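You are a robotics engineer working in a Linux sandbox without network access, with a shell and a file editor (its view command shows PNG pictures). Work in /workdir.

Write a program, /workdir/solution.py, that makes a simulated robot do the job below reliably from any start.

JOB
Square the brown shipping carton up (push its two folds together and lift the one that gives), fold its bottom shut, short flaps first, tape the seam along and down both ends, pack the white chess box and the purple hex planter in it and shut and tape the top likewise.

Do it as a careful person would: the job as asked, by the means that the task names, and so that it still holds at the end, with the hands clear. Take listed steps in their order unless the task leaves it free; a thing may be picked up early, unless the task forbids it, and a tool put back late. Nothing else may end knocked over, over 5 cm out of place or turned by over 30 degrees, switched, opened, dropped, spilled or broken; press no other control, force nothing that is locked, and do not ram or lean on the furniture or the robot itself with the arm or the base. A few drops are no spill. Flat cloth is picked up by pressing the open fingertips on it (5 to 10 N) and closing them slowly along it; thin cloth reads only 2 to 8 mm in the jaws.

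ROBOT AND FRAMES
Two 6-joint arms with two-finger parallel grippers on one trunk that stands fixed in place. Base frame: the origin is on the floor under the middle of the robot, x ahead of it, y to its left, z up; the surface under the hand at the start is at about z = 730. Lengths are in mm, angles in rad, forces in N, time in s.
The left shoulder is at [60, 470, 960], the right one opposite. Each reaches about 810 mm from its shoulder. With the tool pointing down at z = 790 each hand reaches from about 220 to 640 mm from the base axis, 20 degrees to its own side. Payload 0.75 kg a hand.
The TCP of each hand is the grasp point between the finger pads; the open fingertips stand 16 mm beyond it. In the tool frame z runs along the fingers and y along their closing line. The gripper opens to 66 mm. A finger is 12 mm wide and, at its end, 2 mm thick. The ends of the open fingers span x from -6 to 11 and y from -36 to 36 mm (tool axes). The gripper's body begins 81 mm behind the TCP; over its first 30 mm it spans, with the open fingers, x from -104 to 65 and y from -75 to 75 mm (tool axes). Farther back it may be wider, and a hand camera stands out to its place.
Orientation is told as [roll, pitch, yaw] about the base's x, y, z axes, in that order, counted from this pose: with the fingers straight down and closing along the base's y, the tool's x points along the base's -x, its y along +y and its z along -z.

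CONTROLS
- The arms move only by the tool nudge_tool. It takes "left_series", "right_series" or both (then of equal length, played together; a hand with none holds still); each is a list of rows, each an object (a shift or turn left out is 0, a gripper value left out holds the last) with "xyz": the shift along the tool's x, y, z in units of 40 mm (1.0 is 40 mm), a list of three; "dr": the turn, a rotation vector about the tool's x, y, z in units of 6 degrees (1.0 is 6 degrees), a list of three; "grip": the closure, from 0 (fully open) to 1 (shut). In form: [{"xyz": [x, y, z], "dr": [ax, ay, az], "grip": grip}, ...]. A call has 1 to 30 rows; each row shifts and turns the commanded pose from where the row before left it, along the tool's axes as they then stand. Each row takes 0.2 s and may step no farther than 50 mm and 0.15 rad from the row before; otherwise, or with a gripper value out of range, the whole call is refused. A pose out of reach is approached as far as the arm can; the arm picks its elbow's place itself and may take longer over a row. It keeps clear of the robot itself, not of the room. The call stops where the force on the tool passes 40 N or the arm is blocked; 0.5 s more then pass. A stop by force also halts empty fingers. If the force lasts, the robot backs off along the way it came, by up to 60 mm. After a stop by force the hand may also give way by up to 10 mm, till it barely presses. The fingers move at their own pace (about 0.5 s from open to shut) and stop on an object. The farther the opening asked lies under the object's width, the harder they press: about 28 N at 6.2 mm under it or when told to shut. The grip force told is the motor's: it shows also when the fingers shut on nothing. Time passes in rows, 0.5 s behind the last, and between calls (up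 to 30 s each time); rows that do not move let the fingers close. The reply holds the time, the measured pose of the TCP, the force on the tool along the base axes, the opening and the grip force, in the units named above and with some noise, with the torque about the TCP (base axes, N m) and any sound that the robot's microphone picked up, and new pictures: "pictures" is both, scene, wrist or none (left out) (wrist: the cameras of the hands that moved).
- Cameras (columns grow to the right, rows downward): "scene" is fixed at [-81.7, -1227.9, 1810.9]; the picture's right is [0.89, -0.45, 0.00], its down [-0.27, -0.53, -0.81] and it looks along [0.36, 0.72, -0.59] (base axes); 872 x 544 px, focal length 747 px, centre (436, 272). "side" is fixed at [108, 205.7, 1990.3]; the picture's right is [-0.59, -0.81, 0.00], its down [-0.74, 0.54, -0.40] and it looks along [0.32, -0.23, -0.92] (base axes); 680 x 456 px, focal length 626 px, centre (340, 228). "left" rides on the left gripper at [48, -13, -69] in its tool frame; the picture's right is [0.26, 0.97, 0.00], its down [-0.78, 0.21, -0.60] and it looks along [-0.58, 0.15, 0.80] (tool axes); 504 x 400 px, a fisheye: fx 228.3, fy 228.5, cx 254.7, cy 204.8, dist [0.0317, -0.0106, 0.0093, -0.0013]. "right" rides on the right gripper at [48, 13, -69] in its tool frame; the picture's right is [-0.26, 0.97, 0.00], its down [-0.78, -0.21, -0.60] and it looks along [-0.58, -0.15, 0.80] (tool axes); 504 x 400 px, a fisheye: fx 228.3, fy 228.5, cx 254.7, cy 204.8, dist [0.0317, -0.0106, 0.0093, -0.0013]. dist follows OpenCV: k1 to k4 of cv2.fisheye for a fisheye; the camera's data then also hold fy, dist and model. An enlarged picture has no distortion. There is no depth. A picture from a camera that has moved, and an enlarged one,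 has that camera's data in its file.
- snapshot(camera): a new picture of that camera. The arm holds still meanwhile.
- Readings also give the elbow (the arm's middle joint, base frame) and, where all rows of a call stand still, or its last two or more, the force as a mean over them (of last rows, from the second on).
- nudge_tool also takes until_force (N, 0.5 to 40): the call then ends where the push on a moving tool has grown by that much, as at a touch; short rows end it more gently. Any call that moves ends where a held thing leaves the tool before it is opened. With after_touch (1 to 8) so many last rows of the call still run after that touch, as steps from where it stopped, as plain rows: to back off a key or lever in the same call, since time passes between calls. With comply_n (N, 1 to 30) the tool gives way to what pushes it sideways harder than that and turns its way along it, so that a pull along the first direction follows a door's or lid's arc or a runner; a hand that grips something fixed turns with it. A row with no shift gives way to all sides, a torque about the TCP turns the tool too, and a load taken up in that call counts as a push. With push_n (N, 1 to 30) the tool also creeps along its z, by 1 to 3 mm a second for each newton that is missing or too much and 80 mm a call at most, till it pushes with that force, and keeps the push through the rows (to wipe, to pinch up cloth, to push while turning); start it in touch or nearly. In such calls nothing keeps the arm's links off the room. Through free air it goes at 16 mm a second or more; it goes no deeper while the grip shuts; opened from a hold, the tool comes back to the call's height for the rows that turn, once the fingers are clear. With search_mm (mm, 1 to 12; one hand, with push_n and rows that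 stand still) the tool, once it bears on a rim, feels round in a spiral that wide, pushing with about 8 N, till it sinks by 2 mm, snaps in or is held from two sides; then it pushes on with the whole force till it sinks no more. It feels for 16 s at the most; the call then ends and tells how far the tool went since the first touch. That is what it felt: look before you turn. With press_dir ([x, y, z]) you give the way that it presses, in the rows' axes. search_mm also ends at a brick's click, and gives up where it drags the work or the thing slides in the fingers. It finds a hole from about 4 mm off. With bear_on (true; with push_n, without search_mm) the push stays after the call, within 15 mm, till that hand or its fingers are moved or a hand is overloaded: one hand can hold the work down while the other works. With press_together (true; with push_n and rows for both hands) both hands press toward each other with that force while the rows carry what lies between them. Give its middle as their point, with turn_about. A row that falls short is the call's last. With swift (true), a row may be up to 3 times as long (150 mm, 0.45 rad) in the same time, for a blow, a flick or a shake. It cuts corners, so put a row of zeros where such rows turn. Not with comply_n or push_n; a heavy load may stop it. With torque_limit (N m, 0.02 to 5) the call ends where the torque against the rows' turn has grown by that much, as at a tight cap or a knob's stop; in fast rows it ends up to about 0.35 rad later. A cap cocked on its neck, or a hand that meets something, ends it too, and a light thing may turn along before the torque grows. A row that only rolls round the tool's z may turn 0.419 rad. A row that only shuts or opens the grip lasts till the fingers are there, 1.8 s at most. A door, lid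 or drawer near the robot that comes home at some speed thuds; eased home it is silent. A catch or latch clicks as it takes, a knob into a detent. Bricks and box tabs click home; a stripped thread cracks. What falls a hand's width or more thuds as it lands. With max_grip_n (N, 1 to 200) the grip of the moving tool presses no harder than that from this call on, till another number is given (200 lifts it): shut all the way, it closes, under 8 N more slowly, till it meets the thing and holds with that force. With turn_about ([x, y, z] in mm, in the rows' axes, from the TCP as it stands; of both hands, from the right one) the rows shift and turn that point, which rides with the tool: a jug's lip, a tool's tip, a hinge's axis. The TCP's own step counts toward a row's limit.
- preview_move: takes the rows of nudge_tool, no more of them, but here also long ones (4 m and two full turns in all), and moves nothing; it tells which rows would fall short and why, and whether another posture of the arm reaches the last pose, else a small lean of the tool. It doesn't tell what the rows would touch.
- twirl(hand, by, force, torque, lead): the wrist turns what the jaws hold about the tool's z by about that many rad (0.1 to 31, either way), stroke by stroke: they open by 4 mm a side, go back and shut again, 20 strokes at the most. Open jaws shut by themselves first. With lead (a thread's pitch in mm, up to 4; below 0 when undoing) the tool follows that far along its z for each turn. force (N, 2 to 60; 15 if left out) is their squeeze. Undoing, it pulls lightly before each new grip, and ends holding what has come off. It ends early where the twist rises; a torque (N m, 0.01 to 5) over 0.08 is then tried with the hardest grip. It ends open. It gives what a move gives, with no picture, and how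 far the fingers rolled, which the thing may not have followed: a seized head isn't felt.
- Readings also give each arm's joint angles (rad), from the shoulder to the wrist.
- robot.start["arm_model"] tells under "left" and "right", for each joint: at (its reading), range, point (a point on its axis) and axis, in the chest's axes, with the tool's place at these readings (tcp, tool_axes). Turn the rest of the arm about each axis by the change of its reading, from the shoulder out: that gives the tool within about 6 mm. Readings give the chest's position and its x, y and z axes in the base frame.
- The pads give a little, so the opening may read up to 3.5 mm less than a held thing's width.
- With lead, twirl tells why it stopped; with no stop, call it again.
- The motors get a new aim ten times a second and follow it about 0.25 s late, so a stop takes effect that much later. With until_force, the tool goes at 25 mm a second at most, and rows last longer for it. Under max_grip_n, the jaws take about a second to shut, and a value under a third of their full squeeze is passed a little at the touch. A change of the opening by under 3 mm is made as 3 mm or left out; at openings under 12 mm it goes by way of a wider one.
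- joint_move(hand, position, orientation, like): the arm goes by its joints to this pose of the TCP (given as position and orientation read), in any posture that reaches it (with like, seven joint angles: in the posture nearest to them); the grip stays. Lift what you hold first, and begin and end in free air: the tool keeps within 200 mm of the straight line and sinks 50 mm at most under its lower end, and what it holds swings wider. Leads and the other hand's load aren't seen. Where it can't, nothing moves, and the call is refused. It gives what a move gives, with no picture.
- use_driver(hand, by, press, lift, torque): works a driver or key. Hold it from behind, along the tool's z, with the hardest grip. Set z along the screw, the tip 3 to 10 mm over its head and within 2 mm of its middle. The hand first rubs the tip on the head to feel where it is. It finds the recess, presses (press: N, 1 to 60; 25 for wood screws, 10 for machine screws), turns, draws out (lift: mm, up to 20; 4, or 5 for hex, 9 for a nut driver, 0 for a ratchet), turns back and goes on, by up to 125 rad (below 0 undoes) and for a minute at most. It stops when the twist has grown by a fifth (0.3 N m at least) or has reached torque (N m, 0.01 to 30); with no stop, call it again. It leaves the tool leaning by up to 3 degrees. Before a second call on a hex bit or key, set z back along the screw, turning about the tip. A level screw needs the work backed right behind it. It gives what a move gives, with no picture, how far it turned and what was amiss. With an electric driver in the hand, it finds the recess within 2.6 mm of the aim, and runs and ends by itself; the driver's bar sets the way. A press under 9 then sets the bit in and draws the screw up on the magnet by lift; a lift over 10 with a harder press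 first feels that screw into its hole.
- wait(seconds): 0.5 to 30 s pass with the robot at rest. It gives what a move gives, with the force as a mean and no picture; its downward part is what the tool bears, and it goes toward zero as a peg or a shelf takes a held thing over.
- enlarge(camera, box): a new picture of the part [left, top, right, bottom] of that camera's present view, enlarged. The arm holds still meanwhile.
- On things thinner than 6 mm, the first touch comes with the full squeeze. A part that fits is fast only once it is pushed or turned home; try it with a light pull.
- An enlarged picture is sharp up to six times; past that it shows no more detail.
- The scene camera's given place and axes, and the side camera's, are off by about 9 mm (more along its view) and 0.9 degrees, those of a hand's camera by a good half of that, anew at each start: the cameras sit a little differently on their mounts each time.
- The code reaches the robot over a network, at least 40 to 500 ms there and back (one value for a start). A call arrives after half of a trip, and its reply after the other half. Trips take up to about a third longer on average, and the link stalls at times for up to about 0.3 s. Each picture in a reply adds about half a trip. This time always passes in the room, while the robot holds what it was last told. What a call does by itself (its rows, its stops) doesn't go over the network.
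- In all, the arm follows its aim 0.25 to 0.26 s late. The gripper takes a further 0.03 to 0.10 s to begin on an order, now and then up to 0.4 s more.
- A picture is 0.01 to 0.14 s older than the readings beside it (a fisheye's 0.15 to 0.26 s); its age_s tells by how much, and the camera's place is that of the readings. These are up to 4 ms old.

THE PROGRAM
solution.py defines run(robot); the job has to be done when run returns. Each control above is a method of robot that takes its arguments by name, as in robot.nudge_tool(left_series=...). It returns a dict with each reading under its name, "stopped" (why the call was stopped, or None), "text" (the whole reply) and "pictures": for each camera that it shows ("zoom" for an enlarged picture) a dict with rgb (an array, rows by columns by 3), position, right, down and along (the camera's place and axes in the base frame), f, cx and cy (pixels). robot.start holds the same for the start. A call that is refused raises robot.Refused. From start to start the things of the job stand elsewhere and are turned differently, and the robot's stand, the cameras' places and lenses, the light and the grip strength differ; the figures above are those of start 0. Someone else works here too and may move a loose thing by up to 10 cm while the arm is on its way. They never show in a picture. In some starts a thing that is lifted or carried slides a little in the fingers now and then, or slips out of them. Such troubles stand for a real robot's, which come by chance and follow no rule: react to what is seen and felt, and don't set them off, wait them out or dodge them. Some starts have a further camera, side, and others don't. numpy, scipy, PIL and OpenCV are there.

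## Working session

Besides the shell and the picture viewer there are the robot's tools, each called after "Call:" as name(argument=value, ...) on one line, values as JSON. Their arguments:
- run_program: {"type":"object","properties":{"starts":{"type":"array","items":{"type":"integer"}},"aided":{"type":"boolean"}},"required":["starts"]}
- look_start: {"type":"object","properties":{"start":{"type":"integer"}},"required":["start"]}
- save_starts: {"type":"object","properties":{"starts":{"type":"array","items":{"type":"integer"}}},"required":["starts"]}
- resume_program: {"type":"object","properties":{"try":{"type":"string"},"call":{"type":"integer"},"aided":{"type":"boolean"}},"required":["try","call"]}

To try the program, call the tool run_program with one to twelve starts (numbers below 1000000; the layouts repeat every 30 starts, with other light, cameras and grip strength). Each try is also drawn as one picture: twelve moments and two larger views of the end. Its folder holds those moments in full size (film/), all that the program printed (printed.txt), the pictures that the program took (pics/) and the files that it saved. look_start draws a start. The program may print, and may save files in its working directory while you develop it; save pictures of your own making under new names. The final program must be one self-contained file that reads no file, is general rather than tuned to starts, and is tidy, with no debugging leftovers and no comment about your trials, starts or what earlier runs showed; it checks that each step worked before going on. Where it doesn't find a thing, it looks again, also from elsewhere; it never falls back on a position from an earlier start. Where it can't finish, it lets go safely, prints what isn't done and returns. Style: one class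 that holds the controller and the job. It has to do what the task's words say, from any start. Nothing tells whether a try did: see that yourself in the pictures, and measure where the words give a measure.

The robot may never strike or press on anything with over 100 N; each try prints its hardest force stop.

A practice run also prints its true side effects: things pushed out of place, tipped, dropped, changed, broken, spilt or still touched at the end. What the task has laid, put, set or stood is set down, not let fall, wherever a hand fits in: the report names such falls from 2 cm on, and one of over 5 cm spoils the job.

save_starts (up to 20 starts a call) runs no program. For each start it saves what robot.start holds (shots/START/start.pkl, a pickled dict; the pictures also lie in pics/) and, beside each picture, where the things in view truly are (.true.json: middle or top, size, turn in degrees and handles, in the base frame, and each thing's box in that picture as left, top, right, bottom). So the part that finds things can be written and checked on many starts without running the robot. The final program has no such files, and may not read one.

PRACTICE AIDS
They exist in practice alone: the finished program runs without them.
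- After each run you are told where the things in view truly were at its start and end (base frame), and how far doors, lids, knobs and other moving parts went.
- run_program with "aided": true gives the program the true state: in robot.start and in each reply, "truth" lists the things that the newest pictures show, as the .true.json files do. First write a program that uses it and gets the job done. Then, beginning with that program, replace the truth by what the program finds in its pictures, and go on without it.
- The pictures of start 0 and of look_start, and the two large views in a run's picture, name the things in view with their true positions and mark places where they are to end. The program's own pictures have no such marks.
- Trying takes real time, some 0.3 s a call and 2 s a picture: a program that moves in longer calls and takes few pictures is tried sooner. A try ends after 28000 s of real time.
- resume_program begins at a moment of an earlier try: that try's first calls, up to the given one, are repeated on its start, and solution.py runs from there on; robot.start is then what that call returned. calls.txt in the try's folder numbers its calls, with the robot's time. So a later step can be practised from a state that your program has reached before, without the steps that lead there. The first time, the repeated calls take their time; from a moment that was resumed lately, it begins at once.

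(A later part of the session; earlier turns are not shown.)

```bash
cd /workdir; cat src/20_see.py src/25_shapes.py
```

```text
    # ------------------------------------------------------------------ the cameras

    FIELD = 1.1  # radius of a fisheye's picture, in focal lengths
    CELL = 4.0
    MOUNT = {"left": (vec(47.8, -12.8, -69.4), spin((-0.545, -0.4195, 1.262))),
             "right": (vec(47.8, 12.8, -69.4), spin((-0.449, -0.5824, 1.759)))}
    FINGER = solid([(-1.35, -0.2, 15), (8.8, -0.2, 15), (-1.35, 1.4, 15), (8.4, 1.4, 15), (-15.1, 3.4, -25),
                    (19, 3.4, -25), (16.8, 17.8, -25), (-11, 17.8, -25)], 4.0, -20)
    KNUCKLE = solid([(-15, 3, -24), (20, 3, -24), (17, 18, -22), (-30, 5, -64), (26, 3, -60), (-12, 18, -22),
                     (21, 38, -32), (21, 47, -48), (22, 47, -75), (-22, 47, -75), (-24, 4, -75), (22, 4, -75)])
    RAIL = Part(block(48, 170, 40), vec(0, 0, -91), np.eye(3), None)
    CARD, PURPLE = vec(1, -0.5, -0.5), vec(0.2, -0.4, 0.2)
    WHITE, PALE = vec(0.8, -1.9, 1.2), vec(-0.5, 0, 1)  # white against the table, and against card
    BLUE, ORANGE, BLACK = vec(-0.4, 0, 0.4), vec(0.5, 0, -0.5), vec(-0.15, -0.15, -0.15)

    @staticmethod
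    def project(view, d):
        """Pixels of points given in the camera's axes."""
        radius = np.hypot(d[..., 0], d[..., 1]) + 1e-9
        angle = np.arctan2(radius, d[..., 2])
        return view.centre + view.focal * d[..., :2] * (np.interp(angle, *view.lens) / radius)[..., None]

    @staticmethod
    def pick(image, pixels):
        """Values of an image between its pixels."""
        flat = pixels.reshape(-1, 2).astype(np.float32)
        padded = np.resize(flat, (len(flat) // 256 + 1, 256, 2))
        values = cv2.remap(image, padded, None, cv2.INTER_LINEAR, borderMode=cv2.BORDER_CONSTANT)
        return values.reshape(-1, *image.shape[2:])[:len(flat)].reshape(*pixels.shape[:-1], *image.shape[2:])

    def camera(self, hand, q, errors=None):
        """Where a hand's camera truly is, and its axes, at these readings of the joints."""
        errors = self.errors[hand] if errors is None else errors
        p, R = self.forward(hand, q + errors[:6])
        eye, axes = self.mount(hand, errors[6:])
        return p + R @ eye, R @ axes

    def mount(self, hand, errors):
        eye, axes = self.MOUNT[hand]
        return eye + errors[:3], spin(errors[3:]) @ axes

    def fingers(self, width, body):
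        return [Part(body, Y * side * width / 2, np.diag([1.0, side, 1.0]), self.BLACK) for side in (1, -1)]

    def develop(self, hand, picture):
        """A hand's picture as log colours, with its lens and the readings that belong to it."""
        angles = np.linspace(0, np.pi, 1200)
        bent = angles * (1 + sum(k * np.minimum(angles, 1.3) ** (2 * i + 2) for i, k in enumerate(picture["dist"])))
        view = SimpleNamespace(hand=hand, q=self.angles(hand), width=self.width(hand), lens=(angles, bent),
                               focal=vec(picture["f"], picture["fy"]), centre=vec(picture["cx"], picture["cy"]) - 0.5)
        view.colour = np.log(cv2.GaussianBlur(np.asarray(picture["rgb"], np.float32), (0, 0), 0.6) + 20)
        own, other = (self.balls(h, self.true_angles(h), with_load=False) for h in (hand, HANDS[hand == "left"]))
        view.arms = [np.concatenate([a[-4:], b]) for a, b in zip(own, other)]
        self.mask(view)
        return view

    def mask(self, view, hand_hides=True):
        """Marks where the picture shows the room, and not the lens's rim or the robot."""
        rows, columns = view.colour.shape[:2]
        d = (np.stack(np.meshgrid(np.arange(1.5, columns, 4), np.arange(1.5, rows, 4)), -1) - view.centre) / view.focal
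        radius = np.linalg.norm(d, axis=-1, keepdims=True) + 1e-9
        angle = np.interp(radius, *view.lens[::-1])
        eye, axes = self.mount(view.hand, self.errors[view.hand][6:])
        rays = np.concatenate([d / radius * np.sin(angle), np.cos(angle)], -1) @ axes.T
        clear = radius[..., 0] < self.FIELD
        if hand_hides:
            for part in [self.RAIL, *self.fingers(view.width, self.FINGER), *self.fingers(view.width, self.KNUCKLE)]:
                clear &= np.isinf(self.depths(eye, rays, part))
            place, turned = self.camera(view.hand, view.q)
            sights = (view.arms[0] - place) @ turned @ axes.T
            clear &= (rays @ sights.T < np.sqrt(np.abs((sights ** 2).sum(1) - view.arms[1] ** 2))).all(-1)
        view.clear = cv2.erode(cv2.resize(np.float32(clear), (columns, rows)), np.ones((3, 3), np.uint8), borderValue=0)

    def peek(self, hand, target, side=Z, distance=270):
        """A picture of a place from about that side of it, taken from a free pose near the hand's present one."""
        eye, axes = self.MOUNT[hand]
        sight, options = frame(axes[:, 2] - 0.3 * axes[:, 1], Y), []
        for _ in range(700):
            back = unit(unit(side) + self.dice.normal(size=3) * self.dice.uniform(0, 0.5))
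            R = frame(-back, self.dice.normal(size=3)) @ sight.T
            farther = self.dice.uniform(0, 90)
            q = self.joints(hand, target + back * (distance + farther) - R @ eye, R)
            if q is not None and self.spare(hand, q) > 0.15:
                options.append((900 * norm(back - unit(side)) + 1.5 * farther
                                + norm((q - self.true_angles(hand)) * self.EFFORT), q))
        for _, q in sorted(options, key=lambda option: option[0]):
            if self.clearance(hand, q) > 35:
                self.travel(hand, Way(*self.forward(hand, q), None if len(self.held[hand]) else 0))
                break
        return self.look(hand)

    def look(self, hand):
        """A picture from a hand, taken once the arm has come to rest."""
        self.call("wait", seconds=0.5)
        return self.develop(hand, self.call("snapshot", camera=hand)["pictures"][hand])

    @staticmethod
    def depths(eye, directions, part):
        """How many lengths of each direction away from the eye the part is met."""
        normals = part.body.faces[:, :3] @ part.R.T
        heights = normals @ (eye - part.p) + part.body.faces[:, 3]
        slopes = directions @ normals.T + 1e-12
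        enter = np.where(slopes < 0, -heights / slopes, 0).max(-1)
        leave = np.where(slopes > 0, -heights / slopes, np.inf).min(-1)
        return np.where(enter < leave, enter, np.inf)

    def outline(self, view, camera, parts):
        """The visible points on the parts' contours, with their pixels and the way outward there."""
        eye, axes = camera
        found = []
        for index, (body, p, R, tint) in enumerate(parts):
            if tint is None:
                continue
            local_eye = (eye - p) @ R
            facing = body.sides[..., :3] @ local_eye + body.sides[..., 3] > 0
            rim = facing[:, 0] != facing[:, 1]
            points, tangents = body.points[rim], body.tangents[rim]
            outward = np.cross(tangents, points - local_eye)
            outward *= (np.sign((outward * body.sides[rim, :, :3].sum(1)).sum(1))
                        / (np.linalg.norm(outward, axis=1) + 1e-9))[:, None]
            found.append((np.full(len(points), index), points, p + points @ R.T - eye, tangents @ R.T, outward @ R.T))
        owner, local, sight, tangent, outward = map(np.concatenate, zip(*found))
        pixel = self.project(view, sight @ axes)
        along = self.project(view, (sight + tangent) @ axes) - pixel
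        across = along[:, ::-1] * vec(1, -1) / (np.linalg.norm(along, axis=1)[:, None] + 1e-9)
        across *= np.sign(((self.project(view, (sight + outward) @ axes) - pixel) * across).sum(1))[:, None]
        distance = np.linalg.norm(sight, axis=1)
        near, far = (vec([self.depths(eye, sight + outward * gap, part) for part in parts]) for gap in (0.2, 2.5))
        tints = vec([np.zeros(3) if part.tint is None else part.tint for part in parts])
        inner = np.isfinite(far.min(0)) & (tints[far.argmin(0)] == tints[owner]).all(1)
        keep = (near.min(0) > 1 - 1.5 / distance) & ~(inner & (far.min(0) < 1 + 4 / distance))
        keep &= self.pick(view.clear, pixel) > 0.99
        return SimpleNamespace(owner=owner[keep], local=local[keep], pixel=pixel[keep], across=across[keep],
                               tint=tints[owner[keep]], inner=inner[keep])

    def match(self, view, camera, parts, reach):
        """Adds to the outline how far outward, within reach, the picture shows an edge, and how clearly."""
        rim = self.outline(view, camera, parts)
        blur = 2 + reach // 8
        steps = np.arange(-reach - blur, reach + blur + 1.0)
        pixels = rim.pixel[:, None] + rim.across[:, None] * steps[:, None]
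        weights = np.where(rim.inner[:, None], 1 / 3, rim.tint)
        profile, clear = (self.pick(view.colour, pixels) * weights[:, None]).sum(2), self.pick(view.clear, pixels)
        span = 2 * reach + 1
        contrast = sum(profile[:, blur - k:blur - k + span] - profile[:, blur + k:blur + k + span]
                       for k in range(1, blur + 1)) / blur
        contrast = np.where(rim.inner[:, None], np.abs(contrast), contrast)
        contrast *= np.minimum(clear[:, :span], clear[:, -span:]) > 0.99
        peak = np.zeros_like(contrast)
        peak[:, 1:-1] = contrast[:, 1:-1] * (contrast[:, 1:-1] >= np.maximum(contrast[:, :-2], contrast[:, 2:]))
        best = np.argmax(np.sqrt(np.maximum(peak, 0)) / (1 + (steps[blur:-blur] / reach) ** 2), 1).clip(1, span - 2)
        before, at, after = (contrast[np.arange(len(best)), best + k] for k in (-1, 0, 1))
        rim.offset = best - reach + np.clip((after - before) / (2 * (2 * at - before - after) + 1e-9), -0.5, 0.5)
        strength = peak[np.arange(len(best)), best]
        rim.trust = np.where(rim.inner, 0.4 * np.clip(strength / 0.1 - 0.4, 0, 1), np.clip(strength / 0.15 - 0.4, 0, 1))
        return rim

    def fit(self, views, stage, guess, spread, reaches=(24, 16, 10, 6, 4, 3)):
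        """The parameters at which stage, which gives a camera and parts for each view, best meets the edges."""
        x = vec(guess)
        for reach in reaches:
            rims = [self.match(view, *shown, reach) for view, shown in zip(views, stage(x))]

            def misses(values):
                out = []
                for view, rim, ((eye, axes), parts) in zip(views, rims, stage(values)):
                    p, R = (vec([part[k] for part in parts])[rim.owner] for k in (1, 2))
                    pixel = self.project(view, (p + np.einsum("nij,nj->ni", R, rim.local) - eye) @ axes)
                    out.append(((pixel - rim.pixel) * rim.across).sum(1) - rim.offset)
                return np.concatenate(out)

            miss, trust = misses(x), np.concatenate([rim.trust for rim in rims])
            slopes = np.column_stack([(misses(x + 0.01 * step) - miss) / 0.01 for step in np.diag(spread)])
            change, away = np.zeros(len(x)), (x - guess) / spread
            for scale in np.geomspace(reach, 0.6 + reach / 8, 6):
                weight = trust / (1 + ((miss + slopes @ change) / scale) ** 2) ** 2 / (1.2 + reach / 8) ** 2
                information = slopes.T @ (slopes * weight[:, None]) + np.eye(len(x))
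                change = -np.linalg.solve(information, slopes.T @ (weight * miss) + away)
            x = x + change * spread
        met = (np.abs(miss + slopes @ change) < 2) & (trust > 0.2)
        outer = ~np.concatenate([rim.inner for rim in rims])
        seen_in = np.repeat(np.arange(len(views)), [len(rim.inner) for rim in rims])
        hits, tries = (np.bincount(seen_in[chosen], minlength=len(views)) for chosen in (met & outer, outer))
        return SimpleNamespace(x=x, doubt=np.sqrt(np.diag(np.linalg.inv(information))) * spread, count=met.sum(),
                               score=np.where(met, 1, np.where(outer, -2, -0.5)).sum(),
                               share=hits.sum() / max(tries.sum(), 1), shares=(hits + 8) / (tries + 8))

    def sighting(self, view, points):
        """Where a view shows these points, and how well: near and steep is best."""
        eye, axes = self.camera(view.hand, view.q)
        pixels, sight = self.project(view, (points - eye) @ axes), eye - points
        return pixels, (self.pick(view.clear, pixels) > 0.99) * (300 * sight[..., 2] / (sight ** 2).sum(-1)) ** 4

    def colours(self, views, points):
        """The log colours, less the table's, that the views show at these points."""
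        total, weights = 0, 1e-9
        for view in views:
            pixels, weight = self.sighting(view, points)
            total = total + (self.pick(view.colour, pixels) - self.tone[view.hand]) * weight[..., None]
            weights = weights + weight
        return total / weights[..., None], weights > 0.01

    def grid(self, height):
        x, y = np.meshgrid(np.arange(160, 900, self.CELL), np.arange(-800, 480, self.CELL), indexing="ij")
        return np.stack([x, y, np.full_like(x, TABLE + height)], -1)

    def learn_tone(self, hand, views):
        """Notes the colour in which a hand's camera shows the table."""
        colours, seen = self.colours(views, self.grid(0)[15:95, 30:270])
        colours = colours[seen] + self.tone[hand]
        greenness = colours @ vec(-1, 1, 0)
        self.tone[hand] = np.median(colours[greenness >= np.percentile(greenness, 60)], 0)

    def find_patches(self, points, likeness, length, width):
        """The places where a rectangle fills a map of likeness (-1 to 1) well, the best first, and how it is turned there."""
        reach = np.hypot(length, width) / 2 + 25
        x, y = np.meshgrid(*[np.arange(-(reach // self.CELL), reach // self.CELL + 1) * self.CELL] * 2, indexing="ij")
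        scores = []
        for yaw in range(0, 180, 5):
            beyond = np.maximum(np.abs(x * cos(yaw) + y * sin(yaw)) - length / 2,
                                np.abs(y * cos(yaw) - x * sin(yaw)) - width / 2)
            inside, ring = beyond < 0, (beyond > 4) & (beyond < 24)
            kernel = np.float32(0.6 * inside / inside.sum() - 0.4 * ring / ring.sum())
            scores.append(cv2.filter2D(np.float32(likeness), -1, kernel, borderType=cv2.BORDER_CONSTANT).ravel())
        points, yaws, scores, found = points.reshape(-1, 3), 5 * np.argmax(scores, 0), np.max(scores, 0), []
        while len(found) < 4 and scores.max() > 0.25:
            found.append((points[scores.argmax()], yaws[scores.argmax()]))
            scores[np.linalg.norm(points - found[-1][0], axis=1) < length] = 0
        return found

    # ------------------------------------------------------------------ the things

    LENGTH, WIDTH, FLAP, PLY = 210.0, 140.0, 72.0, 3.8
    WALLS = {WIDTH: block(WIDTH + 2, 93.2, PLY), LENGTH: block(LENGTH + 2, 101, PLY)}
    FLAPS = {WIDTH: block(WIDTH - 4.5, FLAP, PLY), LENGTH: block(LENGTH - 4.5, FLAP, PLY)}
    ROLLER, ROLLER_RADIUS = vec(104.5, -57.5, 29), 13.0
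    SHAPES = {
        "chess box": [Part(block(120.5, 52.5, 37), Z * 18.5, np.eye(3), WHITE),
                      Part(block(30, 52, 1), vec(-45, 0, 37), np.eye(3), BLACK)],
        "planter": [Part(solid([toward(60 * k) * r + Z * z for k in range(6) for r, z in ((21.2, -21), (27.6, 21))], 6.0),
                         Z * 21, np.eye(3), PURPLE)],
        "tape gun": [Part(prism(53.7, 47, 32), Z * 28.5, np.eye(3), ORANGE),
                     Part(prism(53.7, 1, 48), Z * 52.5, np.eye(3), vec(0.4, 0.3, -0.3)),
                     *(Part(prism(radius, 0.6, 40), Z * z, np.eye(3), vec(-0.5, -0.1, 0.2))
                       for radius, z in ((37.2, 53.3), (35, 4.5))),
                     Part(solid([(x, y, z) for x, y in ((-94, -18), (-94, 39), (14, 39), (95, -31), (89, -40)) for z in (-1, 1)]),
                          vec(18, -24, 2), np.eye(3), None),
                     Part(block(104, 1, 47), vec(71.5, -20, 28.5), turn(Z, -62), None),
                     Part(block(132, 21.5, 28), vec(-125, -26.4, 28), np.eye(3), BLUE),
                     Part(prism(13.5, 53, 8), ROLLER, np.eye(3), BLACK)]}

    # How the gun may lie after a fall: on either face, or on either edge, on one of which it rolls.
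    RESTS = [np.eye(3), turn(X, 180), turn(Y, -6.5) @ turn(X, 90), *(turn(Y, by) @ turn(X, -90) for by in (-21, -4, 14, 31, 48))]

    def hinges(self, carton):
        """For each wall its middle, the way outward, its length and half its height."""
        u, v, w = carton.R.T
        d, n = u * cos(carton.angle) + w * sin(carton.angle), w * cos(carton.angle) - u * sin(carton.angle)
        return [(carton.p + shift + out * self.PLY / 2, out, length, half) for shift, out, length, half in (
            (-u * self.LENGTH / 2, n, self.WIDTH, 46.6), (u * self.LENGTH / 2, -n, self.WIDTH, 46.6),
            (-d * self.WIDTH / 2, -w, self.LENGTH, 50.5), (d * self.WIDTH / 2, w, self.LENGTH, 50.5))]

    def panels(self, carton):
        v, parts = carton.R[:, 1], []
        for (middle, out, length, half), folded in zip(self.hinges(carton), np.transpose(carton.flaps)):
            along = np.cross(v, out)
            parts.append(Part(self.WALLS[length], middle, np.column_stack([along, v, out]), self.CARD))
            for end, angle in zip((-v, v), folded):
                reach, face = end * cos(angle) - out * sin(angle), out * cos(angle) + end * sin(angle)
                parts.append(Part(self.FLAPS[length], middle + end * half + reach * self.FLAP / 2,
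                                  np.column_stack([along, reach, face]), self.CARD))
        return parts

    def placed(self, name, p, R):
        return [part._replace(p=p + R @ part.p, R=R @ part.R) for part in self.SHAPES[name]]

    def corners(self, name, p, R):
        return np.vstack([part.p + part.body.corners @ part.R.T for part in self.placed(name, p, R)])

    def lying(self, name, p, R):
        """The place of a thing that is turned so and has been let down on the table."""
        return Way(p * LEVEL + Z * (TABLE - min(self.corners(name, 0, R)[:, 2].min(), 0)), R)

    # What each thing is first found by: a patch's colour, its middle in the thing's axes, and its size.
    MARKS = {"carton": ((0.46, 0.08, -0.1), (0, 0, 10), (350, 245)),
             "chess box": ((0.68, 0.5, 0.58), (18, 0, 34), (88, 54)),
             "planter": ((-1.2, -1.9, -1.0), (0, 0, 28), (50, 50)),
             "tape gun": ((-0.35, -0.1, 0.4), (-120, -28, 40), (130, 28))}

    def likeness(self, views, points, colour):
        """How like a colour (-1 to 1) the views show these points; 0 where none shows them."""
        colours, seen = self.colours(views, points)
        metric = np.eye(3) - 0.65 / 3
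        return seen * np.clip(3 - 5 * np.linalg.norm((colours - colour) @ metric, axis=-1) / norm(colour @ metric), -1, 1)

    def spot(self, name, views, near=None):
        """The rough places (x, y, yaw) in which a thing may lie, going by the patch of its colour."""
        colour, middle, size = map(vec, self.MARKS[name])
        points = self.grid(middle[2])
        likeness = self.likeness(views, points, colour)
        if near is not None:
            likeness *= np.linalg.norm((points - near)[..., :2], axis=-1) < 170 + size[0]
        return [vec(*(p - turn(Z, yaw + more) @ middle)[:2], yaw + more)
                for p, yaw in self.find_patches(points, likeness, *size)
                for more in ((0, 20, 40) if name == "planter" else (0, 180))]

    def spot_fallen_gun(self, views, near):
        """The poses near a place in which the gun's handle and roll best cover what is blue and orange in the views."""
        marks = vec([(x, -26.4, 28) for x in (-75, -110, -145, -180)] + [toward(60 * k) * 44 + Z * 28 for k in range(6)])
        shifts = vec(list(product(range(-260, 261, 13), range(-260, 261, 13), [0])))
        views, poses = sorted(views, key=lambda view: -self.sighting(view, near + shifts)[1].clip(0, 0.3).sum())[:3], []
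        for rest in self.RESTS:
            votes = []
            for yaw in range(0, 360, 15):
                p, R = self.lying("tape gun", near, turn(Z, yaw) @ rest)[:2]
                warmth = self.colours(views, p + shifts[:, None] + marks @ R.T)[0] @ vec(1, 0, -1)
                scores = 2 * (-warmth[:, :4] - 0.2).clip(0, 0.3).sum(1) + (warmth[:, 4:] - 0.7).clip(0, 0.3).sum(1)
                scores = cv2.GaussianBlur(scores.reshape(41, 41), (0, 0), 0.6)
                votes.append((scores.max(), Way(p + shifts[scores.argmax()], R)))
            poses += [pose for _, pose in sorted(votes, key=lambda vote: -vote[0])[:3]]
        return poses

    def locate(self, name, views, near=None, known=False):
        """Notes where a thing lies on the table; tells whether the pictures show it. A known one was seen just now."""
        fallen, before = name == "tape gun" and self.gun_fallen, self.places.get(name)

        def tried(guess):
            corners = self.corners(name, guess.p, guess.R)
            best = sorted(views, key=lambda view: -self.sighting(view, corners)[1].sum())[:3]
            cameras = [self.camera(view.hand, view.q) for view in best]

            def made(x):
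                return self.lying(name, guess.p + x[:3], turn(Z, x[3]) @ guess.R @ spin(np.radians(x[4:]) * fallen))

            def stage(x):
                p, R = made(x)[:2]
                parts = self.placed(name, p + Z * x[2], R) + hiding(self.things.get("carton", []))
                return [(camera, parts) for camera in cameras]

            found = self.fit(best, stage, np.zeros(7), vec(12, 12, 1.5, 12, 2, 2, 8), (20, 20, 12, 8, 5, 3)[not fallen:])
            found.p, found.R = made(found.x)[:2]
            return found

        if fallen:
            guesses = [] if known else self.spot_fallen_gun(views, before.p if near is None else near)
        else:
            guesses = [Way(vec(x, y, TABLE), turn(Z, yaw)) for x, y, yaw in self.spot(name, views, near)]
        found = max(map(tried, guesses + [before] * bool(before)), key=lambda found: found.count * found.share ** 2, default=None)
        self.last = found
        if (found is None or found.count < (45 if fallen and not known else 15)
                or found.share < (0.45 if before and norm(before.p - found.p) < 4 else 0.6)):
            return False
        if name == "planter" and before:
            found.R = min((found.R @ turn(Z, by) for by in range(0, 360, 60)), key=lambda R: norm(R - before.R))
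        self.note(name, found.p, found.R)
        return True

    def note(self, name, p, R):
        self.places[name], self.things[name] = Way(p, R), self.placed(name, p, R)

    def seek(self, name, hand, place):
        """Looks for a thing near a place, from up to three sides."""
        views, home = [], unit((self.SHOULDER[hand] - place) * LEVEL)
        for bearing, distance in ((0, 230), (-70, 300), (70, 300)):
            views.append(self.peek(hand, place + Z * 20, Z + 0.4 * turn(Z, bearing) @ home, distance))
            if self.locate(name, views, place):
                return True
        return False

    def find(self, name, hand):
        """Looks for a thing where it was last seen, then all over the table, then closely at what has its colour."""
        if name in self.places and self.seek(name, hand, self.places[name].p * LEVEL + Z * TABLE):
            return
        views = self.survey()
        if not self.locate(name, views) and not any(
                self.seek(name, hand, vec(x, y, TABLE)) for x, y, _ in self.spot(name, views)[::2]):
            raise Unfinished(f"the {name} isn't to be seen")

    def rested(self, carton, height=0.0):
        """The carton let down on the table."""
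        lowest = min(part.p[2] - np.abs(part.R[2]) @ part.body.half for part in self.panels(carton))
        return carton._replace(p=carton.p + Z * (TABLE + height - lowest))

    def note_carton(self, carton):
        self.carton, self.things["carton"] = carton, self.panels(carton)

    def fit_carton(self, views, guess, angle=0.01, flaps=0.01, reaches=(24, 16, 10, 6, 4, 3)):
        """The carton as the views show it; angle and flaps tell how far these may differ from the guess."""
        cameras = [self.camera(view.hand, view.q) for view in views]

        def made(x):
            return self.rested(Carton(guess.p + x[:3], turn(Z, x[3]) @ guess.R, guess.angle + x[4],
                                      guess.flaps + x[5:].reshape(2, 4)), x[2])

        def stage(x):
            parts = self.panels(made(x))
            return [(camera, parts) for camera in cameras]

        spread = np.concatenate([(25, 25, 1, 10, angle), np.broadcast_to(flaps, (2, 4)).ravel()])
        found = self.fit(views, stage, np.zeros(13), spread, reaches)
        found.carton = made(found.x)
        return found
```

```bash
cd /workdir; cat src/30_survey.py src/40_carry.py src/90_job.py src/99_tail.py; cat dev/hook.py tests/all.py tests/drop.py; cat tools/sum
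```

```text
    # ------------------------------------------------------------------ the survey

    # Joint angles from which the hands look at the table; they differ enough to tell each joint's error.
    SURVEY = {"left": ((0.96, 0.35, 1.45, -0.64, 1.35, -1.7), (0.86, 0.92, 0.8, -0.08, 0.64, -2.09),
                       (1.3, 0.97, 0.86, -1.24, 0.52, -2.5), (1.27, 0.4, 1.76, -1.21, 0.99, -0.37),
                       (1.27, 0.48, 1.44, 0.44, 0.75, 0.81), (0.75, 0.97, 0.7, 0.83, 1.63, 0.13),
                       (0.61, 0.78, 1.24, 1.18, 1.41, -0.17)),
              "right": ((0.72, 0.89, 0.81, -0.12, 1.36, 2.46), (1.21, 0.01, 2.11, -0.23, 1.37, 0.42),
                        (0.98, 0.11, 2.55, -2.64, 0.78, -1.41), (1.06, 0.84, 1.16, -1.08, 1.62, -1.55),
                        (0.08, 0, 2.31, -0.38, 0.43, -1.54), (-0.02, 0, 2.03, -0.74, 0.66, -2.12),
                        (-0.13, 0.54, 1.63, 0.82, 1.87, -0.18))}
    ERROR_SPREAD = vec(0.02, 0.02, 0.02, 0.05, 0.05, 0.035, 7, 7, 7, 0.01, 0.01, 0.01)
    FLAT_MIDDLE = TABLE + 6.3

    def park(self, hand):
        self.travel(hand, Way(self.SHOULDER[hand] + vec(270, 0, 90), DOWN, 0))

    def survey(self):
        views = []
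        self.park("right")
        for hand in HANDS:
            for q in self.SURVEY[hand]:
                if self.clearance(hand, q + self.errors[hand][:6]) > 0:
                    self.travel(hand, Way(*self.forward(hand, q + self.errors[hand][:6]), 0))
                    views.append(self.look(hand))
            self.park(hand)
        return views

    def flat(self, x, y, yaw):
        return Carton(vec(x, y, self.FLAT_MIDDLE), turn(Z, yaw), 2.0, np.zeros((2, 4)))

    def face_slots(self, views, place):
        """Turns a flat's place by half a turn where its dark slots lie on the other side of its middle."""
        flat = self.flat(*place)
        slots = vec([[(side * 35 + x, y, 5) for x in range(-6, 7) for y in (-105, -90, -75, -60, 60, 75, 90, 105)]
                     for side in (-1, 1)])
        depth = np.zeros(2)
        for view in views:
            colours, seen = self.colours([view], flat.p + slots @ flat.R.T)
            light, seen = colours.mean(-1).reshape(2, 13, 8), seen.reshape(2, 13, 8).all(1)
            depth += ((light.max(1) - light.min(1)) * seen).sum(1)
        return place + vec(0, 0, 180 * (depth[1] > depth[0]))

    def calibrate(self, views):
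        """Finds the errors of the joints' readings and of the cameras' mounts, and where the flat lies."""
        own = []
        for hand in HANDS:
            taken = [view for view in views if view.hand == hand]
            mean = SimpleNamespace(**vars(taken[0]))
            mean.colour = np.log(np.mean([np.exp(view.colour) for view in taken], 0))
            self.mask(mean, hand_hides=False)
            own.append(mean)
            self.errors[hand][6:] = self.fit(
                [mean], lambda x: [(self.mount(hand, x), self.fingers(mean.width, self.FINGER))], np.zeros(6),
                self.ERROR_SPREAD[6:], (32, 24, 16, 10, 6, 4)).x
            for view in taken:
                self.mask(view)
            self.learn_tone(hand, taken)

        def stage(x):
            errors, panels = {"left": x[:12], "right": x[12:24]}, self.panels(self.flat(*x[24:]))
            return ([(self.camera(view.hand, view.q, errors[view.hand]), panels) for view in views]
                    + [(self.mount(view.hand, errors[view.hand][6:]), self.fingers(view.width, self.FINGER))
                       for view in own])

        places = self.spot("carton", views)
        if not places:
            raise Unfinished("the flat carton isn't to be seen")
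        place = places[0]
        for reaches, slack in (((48, 40, 32, 24, 16, 10, 6), vec([1] * 6 + [0.1] * 6)), ((8, 6, 4, 3, 3), 1)):
            spread = np.concatenate([self.ERROR_SPREAD * slack, self.ERROR_SPREAD * slack, (40, 40, 15)])
            found = self.fit(views + own, stage, np.concatenate([*self.errors.values(), place]), spread, reaches)
            self.errors = {"left": found.x[:12], "right": found.x[12:24]}
            place = self.face_slots(views, found.x[24:])
        for hand in HANDS:
            self.goal[hand] = Way(*self.pose(hand))
        return self.flat(*place), found

    def take_stock(self):
        """Looks the table over, calibrates the arms and finds the things."""
        self.anchor()
        self.things = {"back of the table": [Part(block(300, 540, height), vec(x, -215, TABLE + height / 2), np.eye(3), None)
                                             for x, height in ((785, 90), (840, 280))],
                       "unseen things": [Part(block(900, 1800, 60), vec(450, 0, TABLE + 30), np.eye(3), None)]}
        for _ in range(3):
            views = self.survey()
            flat, found = self.calibrate(views)
            if found.share > 0.8 and found.shares.min() > 0.55:
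                break
        else:
            raise Unfinished("the pictures of the flat carton don't agree")
        self.note_carton(flat)
        for name in self.SHAPES:
            if not self.locate(name, views):
                self.find(name, HANDS[name == "tape gun"])
        del self.things["unseen things"]

    # ------------------------------------------------------------------ taking and carrying

    # The opening at which the fingers hold each thing, and how hard they may press it.
    HOLDS = {"chess box": (51, 18), "planter": (47, 12), "tape gun": (22, 16)}

    @staticmethod
    def holding(place, grip):
        """The hand's pose for a thing in this place; grip is that pose in the thing's axes."""
        return Way(place.p + place.R @ grip.p, place.R @ grip.R)

    def take(self, name, hand, grips, ahead, width=None):
        """Grasps a thing by the best (cost, grip); ahead gives the (cost, poses) that may follow for a place and a grip."""
        for _ in range(6):
            place = self.places[name]
            plans = []
            for cost, grip in grips:
                way = self.holding(place, grip)
                plans += [(cost + more, [Way(way.p - way.R[:, 2] * 55, way.R, 0), way, *later])
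                          for more, later in ahead(place, grip)]
            above, way, *later = self.choose(hand, plans, (name, "table", "back of the table"))
            grip = Way((way.p - place.p) @ place.R, place.R.T @ way.R)
            self.travel(hand, above)
            if not self.locate(name, [self.look(hand)], place.p, known=True):
                self.find(name, hand)
                continue
            now = self.holding(self.places[name], grip)
            if norm(now.p - way.p) > 15 or norm(twist(now.R.T @ way.R)) > 0.15:
                continue
            self.move(**{hand: Way(now.p - now.R[:, 2] * 36, now.R)})
            self.settle(hand)
            if self.move(**{hand: now}, step=12):
                self.grip(hand, 1, self.HOLDS[name][1])
                if abs(self.width(hand) - (width or self.HOLDS[name][0])) < 8:
                    self.bear(name, hand, grip)
                    self.grasps[name], moved = grip, now.p - way.p
                    return grip, [Way(pose.p + moved, pose.R) for pose in later]
            self.let_go(hand)
            self.find(name, hand)
        raise Unfinished(f"the {name} can't be grasped")

    def bear(self, name, hand, grip):
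        """Notes that a thing now rides with a hand."""
        self.things.pop(name, None)
        self.carried[hand] = name
        balls = []
        for part in (part for part in self.SHAPES[name] if part.tint is not None):
            half = part.body.half
            radius, count = np.sort(half)[1] + 3, int(np.ceil(half.max() / np.sort(half)[1]))
            along = part.R[:, half.argmax()] * max(half.max() - radius * 0.7, 0)
            balls += [(*((part.p + along * share - grip.p) @ grip.R), radius)
                      for share in (np.linspace(-1, 1, count) if count > 1 else [0])]
        self.held[hand] = vec(balls)

    def see_held(self, name, hand, view, grip, spread, turns=((0, 0),)):
        """How a thing lies in a hand, where it swivels, twists and slides; None if the picture doesn't show it."""
        camera = self.mount(hand, self.errors[hand][6:])

        def made(x):
            return Way(grip.p + x[:3], spin(np.radians(x[3:])) @ grip.R)

        def stage(x):
            p, R = made(x)[:2]
            return [(camera, self.placed(name, -p @ R, R.T))]

        found = max((self.fit([view], stage, vec(0, 0, 0, 0, *turned), vec(spread), (32, 24, 16, 10, 6, 4, 3))
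                     for turned in turns), key=lambda found: found.count)
        self.last = found
        return made(found.x) if found.share > 0.45 else None

    def emptied(self, hand):
        self.carried[hand], self.held[hand], self.load[hand], self.point[hand] = None, np.zeros((0, 4)), None, self.FINGERTIP

    def check_hands(self):
        """Raises Slipped where the fingers have shut on the thing that they were carrying."""
        for hand, name in self.carried.items():
            if name and self.width(hand) < self.HOLDS[name][0] - 12:
                self.note(name, self.pose(hand)[0] * LEVEL + Z * TABLE, turn(Z, heading(self.places[name].R[:, 0])))
                self.gun_fallen |= name == "tape gun"
                self.emptied(hand)
                log("SLIP", name, self.pose(hand)[0], self.reading["clock"])
                raise Slipped(f"the {name} has slipped out of the {hand} hand")

    def let_go(self, hand, back=55):
        self.emptied(hand)
        self.grip(hand, 0)
        self.move(**{hand: self.shifted(hand, -self.goal[hand].R[:, 2] * back)}, step=20)

    def clear_table(self):
        """Moves the two things that are to be packed to either side of the room that the hands need."""
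        names = sorted(("chess box", "planter"), key=lambda name: self.places[name].p[0])
        spots = dict(zip(names, (vec(290, 195, TABLE), vec(510, 195, TABLE))))
        if norm(self.places[names[1]].p - spots[names[0]]) < norm(self.places[names[0]].p - spots[names[1]]):
            names.reverse()
        for name, other in (names, names[::-1]):
            for _ in range(6):
                place = self.places[name]
                if norm(place.p - spots[name]) < 25 and (name == "planter" or abs(place.R[0, 0]) < 0.3):
                    break
                try:
                    self.shift(name, "left", spots[name], self.places[other].p)
                except Unfinished:
                    self.park("left")
                    self.shift(name, "right", spots[name], self.places[other].p)
                    self.park("right")
            else:
                raise Unfinished(f"the {name} can't be moved aside")

    def shift(self, name, hand, spot, obstacle):
        """Carries a thing to a spot close above the table; where that is out of reach, a little toward the middle."""
        yaws, offsets = ((0, 180), (0, -30, 30)) if name == "chess box" else (range(0, 360, 60), (0,))
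        grips = [(abs(tilt) + 3 * abs(lean) + abs(offset) / 2,
                  Way(vec(offset, 0, 29 + abs(lean) / 3), turn(Z, yaw) @ turn(Y, tilt) @ turn(X, lean) @ DOWN))
                 for yaw in yaws for offset in offsets for tilt in range(-48, 49, 12) for lean in range(-20, 21, 10)]

        def ahead(place, grip):
            across = wrap(90 - heading(place.R[:, 0]), 180)
            turns = (across, across - 180 * np.sign(across)) if name == "chess box" else (0, -40, 40)
            nearer = place.p + 70 * unit(vec(400, 130, TABLE) - place.p)
            for cost, end, by in [(abs(by) / 10, spot, by) for by in turns] + [(300, nearer, 0)]:
                line = place.p + (end - place.p) * np.linspace(0, 1, 7)[:, None]
                lift = Z * (48 if np.linalg.norm(line[1:] - obstacle, axis=1).min() < 95 else 16)
                places = [*(Way(p + lift, turn(Z, by * k / 6) @ place.R) for k, p in enumerate(line)),
                          Way(end + Z, turn(Z, by) @ place.R)]
                yield cost, [self.holding(later, grip) for later in places]

        grip, ways = self.take(name, hand, grips, ahead)
        with suppress(Slipped):
            if self.move(**{hand: ways[:-1]}, step=25):
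                self.move(**{hand: ways[-1]}, step=10)
        p, R = self.pose(hand)
        self.note(name, (p - R @ grip.R.T @ grip.p) * LEVEL + Z * TABLE, turn(Z, heading(R @ grip.R[0])))
        self.let_go(hand)
        if not self.locate(name, [self.look(hand)], self.places[name].p):
            self.find(name, hand)

    # ------------------------------------------------------------------ the job

    def lay_out(self):
        self.clear_table()
        self.travel("left", Way(vec(400, 150, 920), DOWN))
        self.see_flat()
        self.arrange_flat()

    def withdraw(self):
        """Sets down what the hands still hold, and takes them away from the work."""
        for hand in ("right", "left"):
            with suppress(Unfinished, Slipped, self.robot.Refused):
                name = self.carried[hand]
                if name:
                    place = self.gun_home if name == "tape gun" else self.places[name]
                    way = self.holding(place, self.grasps[name])
                    self.travel(hand, Way(way.p + Z * 110, way.R), 25)
                    self.move(**{hand: way}, step=8)
                self.let_go(hand)
            with suppress(Unfinished, Slipped, self.robot.Refused):
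                self.park(hand)

    def run(self):
        steps = (("finding the things", self.take_stock), ("laying the flat out", self.lay_out),
                 ("squaring the carton", self.square), ("standing it up", self.stand_up),
                 ("shutting and taping its bottom", self.seal), ("turning it over", self.flip),
                 ("packing it", self.pack_things), ("turning it to the gun", self.place_carton),
                 ("shutting and taping its top", self.seal))
        for index, (name, step) in enumerate(steps):
            if index < self.first: continue
            try:
                step()
            except (Unfinished, Slipped, self.robot.Refused) as trouble:
                log(traceback.format_exc()[-500:], getattr(self, "lastfit", ""))
                print(f"Not done: {', '.join(name for name, _ in steps[index:])} ({trouble}).")
                return self.withdraw()
            self.mark(f"step{index}")
        for hand in HANDS:
            self.park(hand)
        print("The carton is packed, shut and taped.")

def run(robot):
    CartonPacker(robot).run()

# ---- development only
import sys, os, json, pickle, time, copy, glob, traceback
sys.path.insert(0,'/workdir/dev')
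import lib as L
from lib import I, log, A
np.set_printoptions(precision=2, suppress=True, linewidth=200)
def pack(o):
    if isinstance(o,tuple) and hasattr(o,'_fields'): return ('#'+type(o).__name__,[pack(x) for x in o])
    if isinstance(o,dict): return {k:pack(v) for k,v in o.items()}
    if isinstance(o,list): return [pack(x) for x in o]
    return copy.deepcopy(o)
def unpack(o):
    if isinstance(o,tuple) and len(o)==2 and isinstance(o[0],str) and o[0][0]=='#': return globals()[o[0][1:]](*map(unpack,o[1]))
    if isinstance(o,dict): return {k:unpack(v) for k,v in o.items()}
    if isinstance(o,list): return [unpack(x) for x in o]
    return o
class Dev(CartonPacker):
    SKIP=('last','robot','reading','truth','fresh','n','states','t0','tag')
    def __init__(s,robot):
        s.truth={}; s.fresh={}; s.n=0; s.states=[]; s.t0=time.time(); s.absorb(robot.start); s.tag=''
        CartonPacker.__init__(s,robot)
    def restore(s,run,tag=None):
        M=[m for f in glob.glob(f'/workdir/runs/{run}*/marks.pkl') for m in pickle.load(open(f,'rb')) if tag in (None,m[0])]
        t,clock,q,d=min(M,key=lambda m:abs(m[1]-s.reading['clock'])+20*norm(m[2]-np.r_[s.angles('left'),s.angles('right')]))
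        s.__dict__.update(unpack(d)); log('restored',t,round(clock-s.reading['clock'],1))
    def mark(s,tag):
        s.states.append((tag,s.reading['clock'],np.r_[s.angles('left'),s.angles('right')],pack({k:v for k,v in s.__dict__.items() if k not in s.SKIP})))
        pickle.dump(s.states,open('marks.pkl','wb')); log(f"[{s.n} t={s.reading['clock']:.1f}] ==== {tag} (real {time.time()-s.t0:.0f})")
    def absorb(s,r):
        if r.get('truth'):
            s.fresh={L.short(t['name']):t for t in r['truth']}; s.truth.update(s.fresh)
    def call(s,name,**k):
        s.n+=1; r=CartonPacker.call(s,name,**k); s.absorb(r)
        for l in r.get('text','').split('\n'):
            if (l.startswith('heard') and 'rip' not in l) or 'out of reach' in l or 'fell short' in l: log('   ',l[:150],f"t={s.reading['clock']:.1f}")
        if r.get('stopped'): log(f"    STOP t={s.reading['clock']:.1f}",r['stopped'][:110])
        if r.get('pictures'):
            with open('shots.txt','a') as f: print(json.dumps({'n':s.n,'clock':s.reading['clock'],'cams':list(r['pictures']),'pose':{h:[s.reading[h+k] for k in ('_position','_orientation','_width')] for h in HANDS},'q':{h:s.angles(h) for h in HANDS},'errors':s.errors,'truth':r.get('truth')},default=lambda a:np.asarray(a).tolist()),file=f)
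        return r
    def box(s): return L.true_box(s.fresh)[:4]
    def theta(s): return L.true_box(s.fresh)[4]
    folds=L.Ctl.angles
    def st(s,tag='',hands=HANDS):
        out=f"[{s.n} t={s.reading['clock']:.1f}] {tag}"
        for h in hands: out+=f" |{h[0]} p{I(s.pose(h)[0])} lag{I(s.lag(h))} w{s.width(h):.0f}"
        log(out)
    def bs(s,tag,hands=HANDS):
        c,u,v,w=s.box(); s.st(f"{tag} {s.folds()} c{I(c)} u{I(u*100)} v{I(v*100)}",hands)
    FULL={'chess box':'white chess box','planter':'purple hex planter','tape gun':'blue tape gun'}
    off=np.zeros(3); first=0
    def locate(s,name,views,near=None,known=False):
        ok=CartonPacker.locate(s,name,views,near,known); t=s.truth.get(s.FULL[name]); out=f'  locate {name[:5]} {ok}'
        if ok and t:
            P=s.places[name]; p=vec(t['centre'])+(turn(Z,t['yaw'])@vec(35.5,8.5,0) if name=='tape gun' else 0)
            out+=f" at{I(P.p[:2])} err{I((P.p-p-s.off)[:2])} {wrap(heading(P.R[:,0])-t['yaw']+30*(name=='planter'),60 if name=='planter' else 180):.0f}"
        if name=='tape gun' and s.gun_fallen and t and s.last:
            f=s.last; ce=f.p+f.R@vec(-35.5,-8.5,29)-s.off; out=f"  locate fallen {ok} {f.share:.2f}/{f.count} at{I(f.p)} miss{I(vec(norm(ce-t['centre']),norm(ce+f.R@vec(-93.3,-18.4,0)-t['handles'][0]),np.degrees(np.arccos(f.R[2,2]))-t.get('tilt',0)))}"
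        log(out); return ok
    def fit_carton(s,views,guess,*a,**k):
        f=CartonPacker.fit_carton(s,views,guess,*a,**k); K=f.carton; out=f"  carton {f.share:.2f}/{f.count} at{I(K.p)} az{heading(K.R[:,0]):.0f} w{K.angle:.0f} {I(K.flaps[0])}{I(K.flaps[1])}"
        if s.fresh:
            p,u,v,w=s.box(); out+=f" err{I(K.p-p-s.off)} {wrap(heading(K.R[:,0])-heading(u)):.1f} true {s.folds()}"+(f" tilt{np.degrees(np.arccos(np.abs(vec(u[2],v[2],w[2])).max())):.0f}" if np.abs(vec(u[2],v[2],w[2])).max()<.999 else '')
        s.fits=getattr(s,'fits',0)+1; s.lastfit=out; return f
    def note_carton(s,K):
        CartonPacker.note_carton(s,K)
        if getattr(s,'fits',0): log(s.lastfit+(f' ({s.fits} fits)' if s.fits>1 else '')); s.fits=0
    def probe(s,tag,hand='right'):
        s.call('snapshot',camera='scene'); s.bs(tag)
    def take_stock(s):
        CartonPacker.take_stock(s); s.off=(s.carton.p-L.true_box(s.truth)[0])*LEVEL; log('offset',s.off)
START=int(__import__('re').findall(r'start(\d+)',os.getcwd()+' start0')[0])
def run(robot):
    s=Dev(robot)
    try: test(s)
    except Exception: log(''.join(l for l in traceback.format_exc().splitlines(1) if '~~' not in l and '^^' not in l)[-330:],getattr(s,'lastfit',''))
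    log(f"[{s.n} t={s.reading['clock']:.1f}] end (real {time.time()-s.t0:.0f})")
from scipy.optimize import least_squares
def gun_true(s):
    g=s.truth['blue tape gun']; G0=s.pose('right')[1]@s.gun.R.T; d=A(g['handles'][0])-A(g['centre'])
    def f(w):
        G=spin(w)@G0
        return np.r_[G@A(-93.3,-18.4,0)-d,(np.degrees(np.arccos(G[2,2]))-g['tilt'])*1.5,w*3]
    G=spin(least_squares(f,np.zeros(3)).x)@G0
    return A(g['centre'])+s.off+G@(A(35.5,8.5,-29)+s.ROLLER),G
def roller(s,tag=''):
    r,G=gun_true(s); p,u,v,w=L.true_box(s.truth)[:4]; _,e,n=s.rim(); e=unit(u*LEVEL)*np.sign(u@e); n=np.cross(e,Z); F=np.array([e,n,Z]); top=p+s.off+Z*54.3
    rips=s.rips()
    log(f"{tag} rol{I(F@(r-top))} err{I(F@(s.tip('right')-r))} lag{I(F@s.lag('right'))} tr{I(F@s.trim['right'])}{' F%.1f'%(e@s.felt('right')) if abs(e@(r-top))>112 else ''} g{np.degrees(np.arctan2(-G[:,0]@e,-G[2,0])):.0f} ax{G[2,2]*57:.0f} c{I(F[:2]@(top-s.rim()[0]))} {s.folds()[4:].split(' T')[0] if s.upper_end()==0 else s.folds()[s.folds().find('T'):]} t{np.degrees(np.arcsin(s.gun.R[0,2])):.0f} R{rips}{'' if 'blue tape gun' in s.fresh else '?'}")
Dev.roller=roller
def see_gun(s,free=True):
    CartonPacker.see_gun(s,free); f=s.last
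    if not free and f.share>.55: return f
    r,G=gun_true(s); e=np.degrees(twist((s.pose('right')[1]@s.gun.R.T).T@G))
    log(f"  gun {f.share:.2f}/{f.count} p{I(s.gun.p)} tilt{np.degrees(np.arcsin(s.gun.R[0,2])):.0f} err{I((s.tip('right')-r)@G)} rot{I(e)} lag{I(s.lag('right'))}"); return f
Dev.see_gun=see_gun

def give(s,h='right'): return (1000*(s.joints(h,*s.aim[h])-s.angles(h)-s.sag(h,s.true_angles(h)))).round(0)
def zoom(s,cam,p,size):
    P=s.call('snapshot',camera=cam)['pictures'][cam]; d=np.array([P[k] for k in ('right','down','along')])@(vec(p)-P['position']); u=vec(P['cx'],P['cy'])+P['f']*d[:2]/d[2]; r=P['f']*size/d[2]
    s.call('enlarge',camera=cam,box=[int(a) for a in (u[0]-r,u[1]-r*.75,u[0]+r,u[1]+r*.75)])
Dev.zoom=zoom

def item(s,name,tag=''):
    s.call('snapshot',camera='scene'); t=s.truth[s.FULL[name]]; p,u,v,w=L.true_box(s.truth)[:4]; _,e,n=s.rim(); e=unit(u*LEVEL)*np.sign(u@e); n=np.cross(e,Z); F=np.array([e,n,Z]); o=p*LEVEL+Z*730
    log(f"[{s.n} t={s.reading['clock']:.1f}] {tag} {name[:5]}{I(F@(A(t['centre'])-o))} yaw{wrap(t['yaw']-heading(e),180):.0f} tilt{t.get('tilt',0):.0f}{'' if s.FULL[name] in s.fresh else '?'} tcp{I(F@(s.pose('left')[0]-o-s.off))} lag{I(F@s.lag('left'))} w{s.width('left'):.0f} c{I(F[:2]@(p+s.off-s.carton.p))} {s.folds()}")
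Dev.item=item
def test(c):
    c.run()

def gunst(c,tag):
    t=c.truth['blue tape gun']; log(f"[{c.n} t={c.reading['clock']:.0f}] ## {tag} gun{I(A(t['centre']))} yaw{t['yaw']:.0f} tilt{t.get('tilt',0):.0f}")
def gprobe(c,tag,hand='right'): c.call('snapshot',camera='scene'); gunst(c,tag+f" w{c.width('right'):.0f}")
turn0=turn; FLIP=[0]
def turn(axis,deg): return turn0(axis,-deg if FLIP[0] and deg==45 and abs(axis[2])<.01 else deg)
def test(c):
    for step in (c.take_stock,c.lay_out,c.square,c.stand_up,c.fold_flaps): step()
    c.mark('folded'); c.park('left')
    Dev.probe=gprobe; gunst(c,'first')
    for k in range(4):
        FLIP[0]=0
        with suppress(Slipped):
            c.take_gun()
            w=c.station(-125,-45,0,50); _,along,across=c.rim(); lean=(35,10,25,35)[k]
            w=Way(w.p+Z*10-across*(120,150,180,200)[k],turn(along,lean)@w.R)
            if k==3: w=Way(vec(520,-450,960),turn(Y,30)@turn(X,-100)@c.gun.R)
            if c.margin('right',[w])<.05: w=Way(vec(480,-420,1000),turn(Z,45)@turn(Y,88)@c.gun.R)
            c.travel('right',w,25)
            c.move(right=c.goal['right']._replace(grip=0)); c.move(right=c.shifted('right',-w.R[:,2]*50)); c.move(right=c.goal['right']._replace(grip=1))
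        c.probe('dropped'); c.mark('drop'); FLIP[0]=k<3
        c.restore_gun(); c.probe('restored')
        c.see_standing()
#!/usr/bin/env python3
"""one compact paragraph per start of a run"""
import sys,glob,re,os
for d in sorted(glob.glob(f'/workdir/runs/{sys.argv[1]}_start*'),key=lambda d:int(d.split('start')[-1])):
    if len(sys.argv)>2 and d.split('start')[-1] not in sys.argv[2:]: continue
    out=[]; R=None
    L=open(d+'/log.txt').read().split('\n') if os.path.exists(d+'/log.txt') else []
    for i,l in enumerate(L):
        m=re.search(r' R(\d+)\??$',l)
        if m and not l.startswith('touch'): R=(R[0]+1,m[1]) if R else (1,m[1]); continue
        if R and (l.startswith('touch') or '====' in l or ' tape [' in l): out.append(f'R{R[1]}/{R[0]}'); R=None
        if m:=re.search(r'\[(\d+) t=(\d+).*==== (\w+)',l): out.append(f"<{m[3].replace('step','')}@{m[1]}>" if m[3].startswith('step') else f'{m[3][:2]}@{m[1]}')
        elif m:=re.search(r'lifted (-?[\d.]+)',l): out.append('L'+m[1])
        elif m:=re.search(r'\] held .*?([BT]\[[^\]]*\]) (T\[[^\]]*\])',l): out.append('held'+(m[1] if not any('held' in o and 'B' in o for o in out) or '<5' not in ' '.join(out) else m[2]))
        elif m:=re.search(r'\] folded (\d)',l): out.append('f'+m[1])
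        elif m:=re.search(r'STOP t=(\d+).*?\): (.{22})',l): out.append(f'STOP{m[1]}({m[2]})')
        elif 'STOP' in l or 'SLIP' in l or 'reach' in l or 'fell short' in l: out.append(l.strip()[:70])
        elif 'heard' in l and 'snap' not in l: out.append(l.strip()[7:50])
        elif 'snap' in l: out.append('snap')
        elif 'locate' in l and 'False' in l: out.append('no-'+l.split()[1])
        elif ' tape [' in l: out.append('tape%.1f'%min(map(float,re.findall(r'-?\d+\.?\d*',l))))
        elif re.search(r'Error|Refused',l): out.append('!!'+l[:140])
        elif m:=re.search(r't=(\d+).*\] end',l): out.append('end'+m[1])
    print(d.split('start')[-1]+':',' '.join(out))
    p=d+'/printed.txt'
    if os.path.exists(p): print('    ',open(p).read().strip()[-200:].replace('\n',' | '))
```

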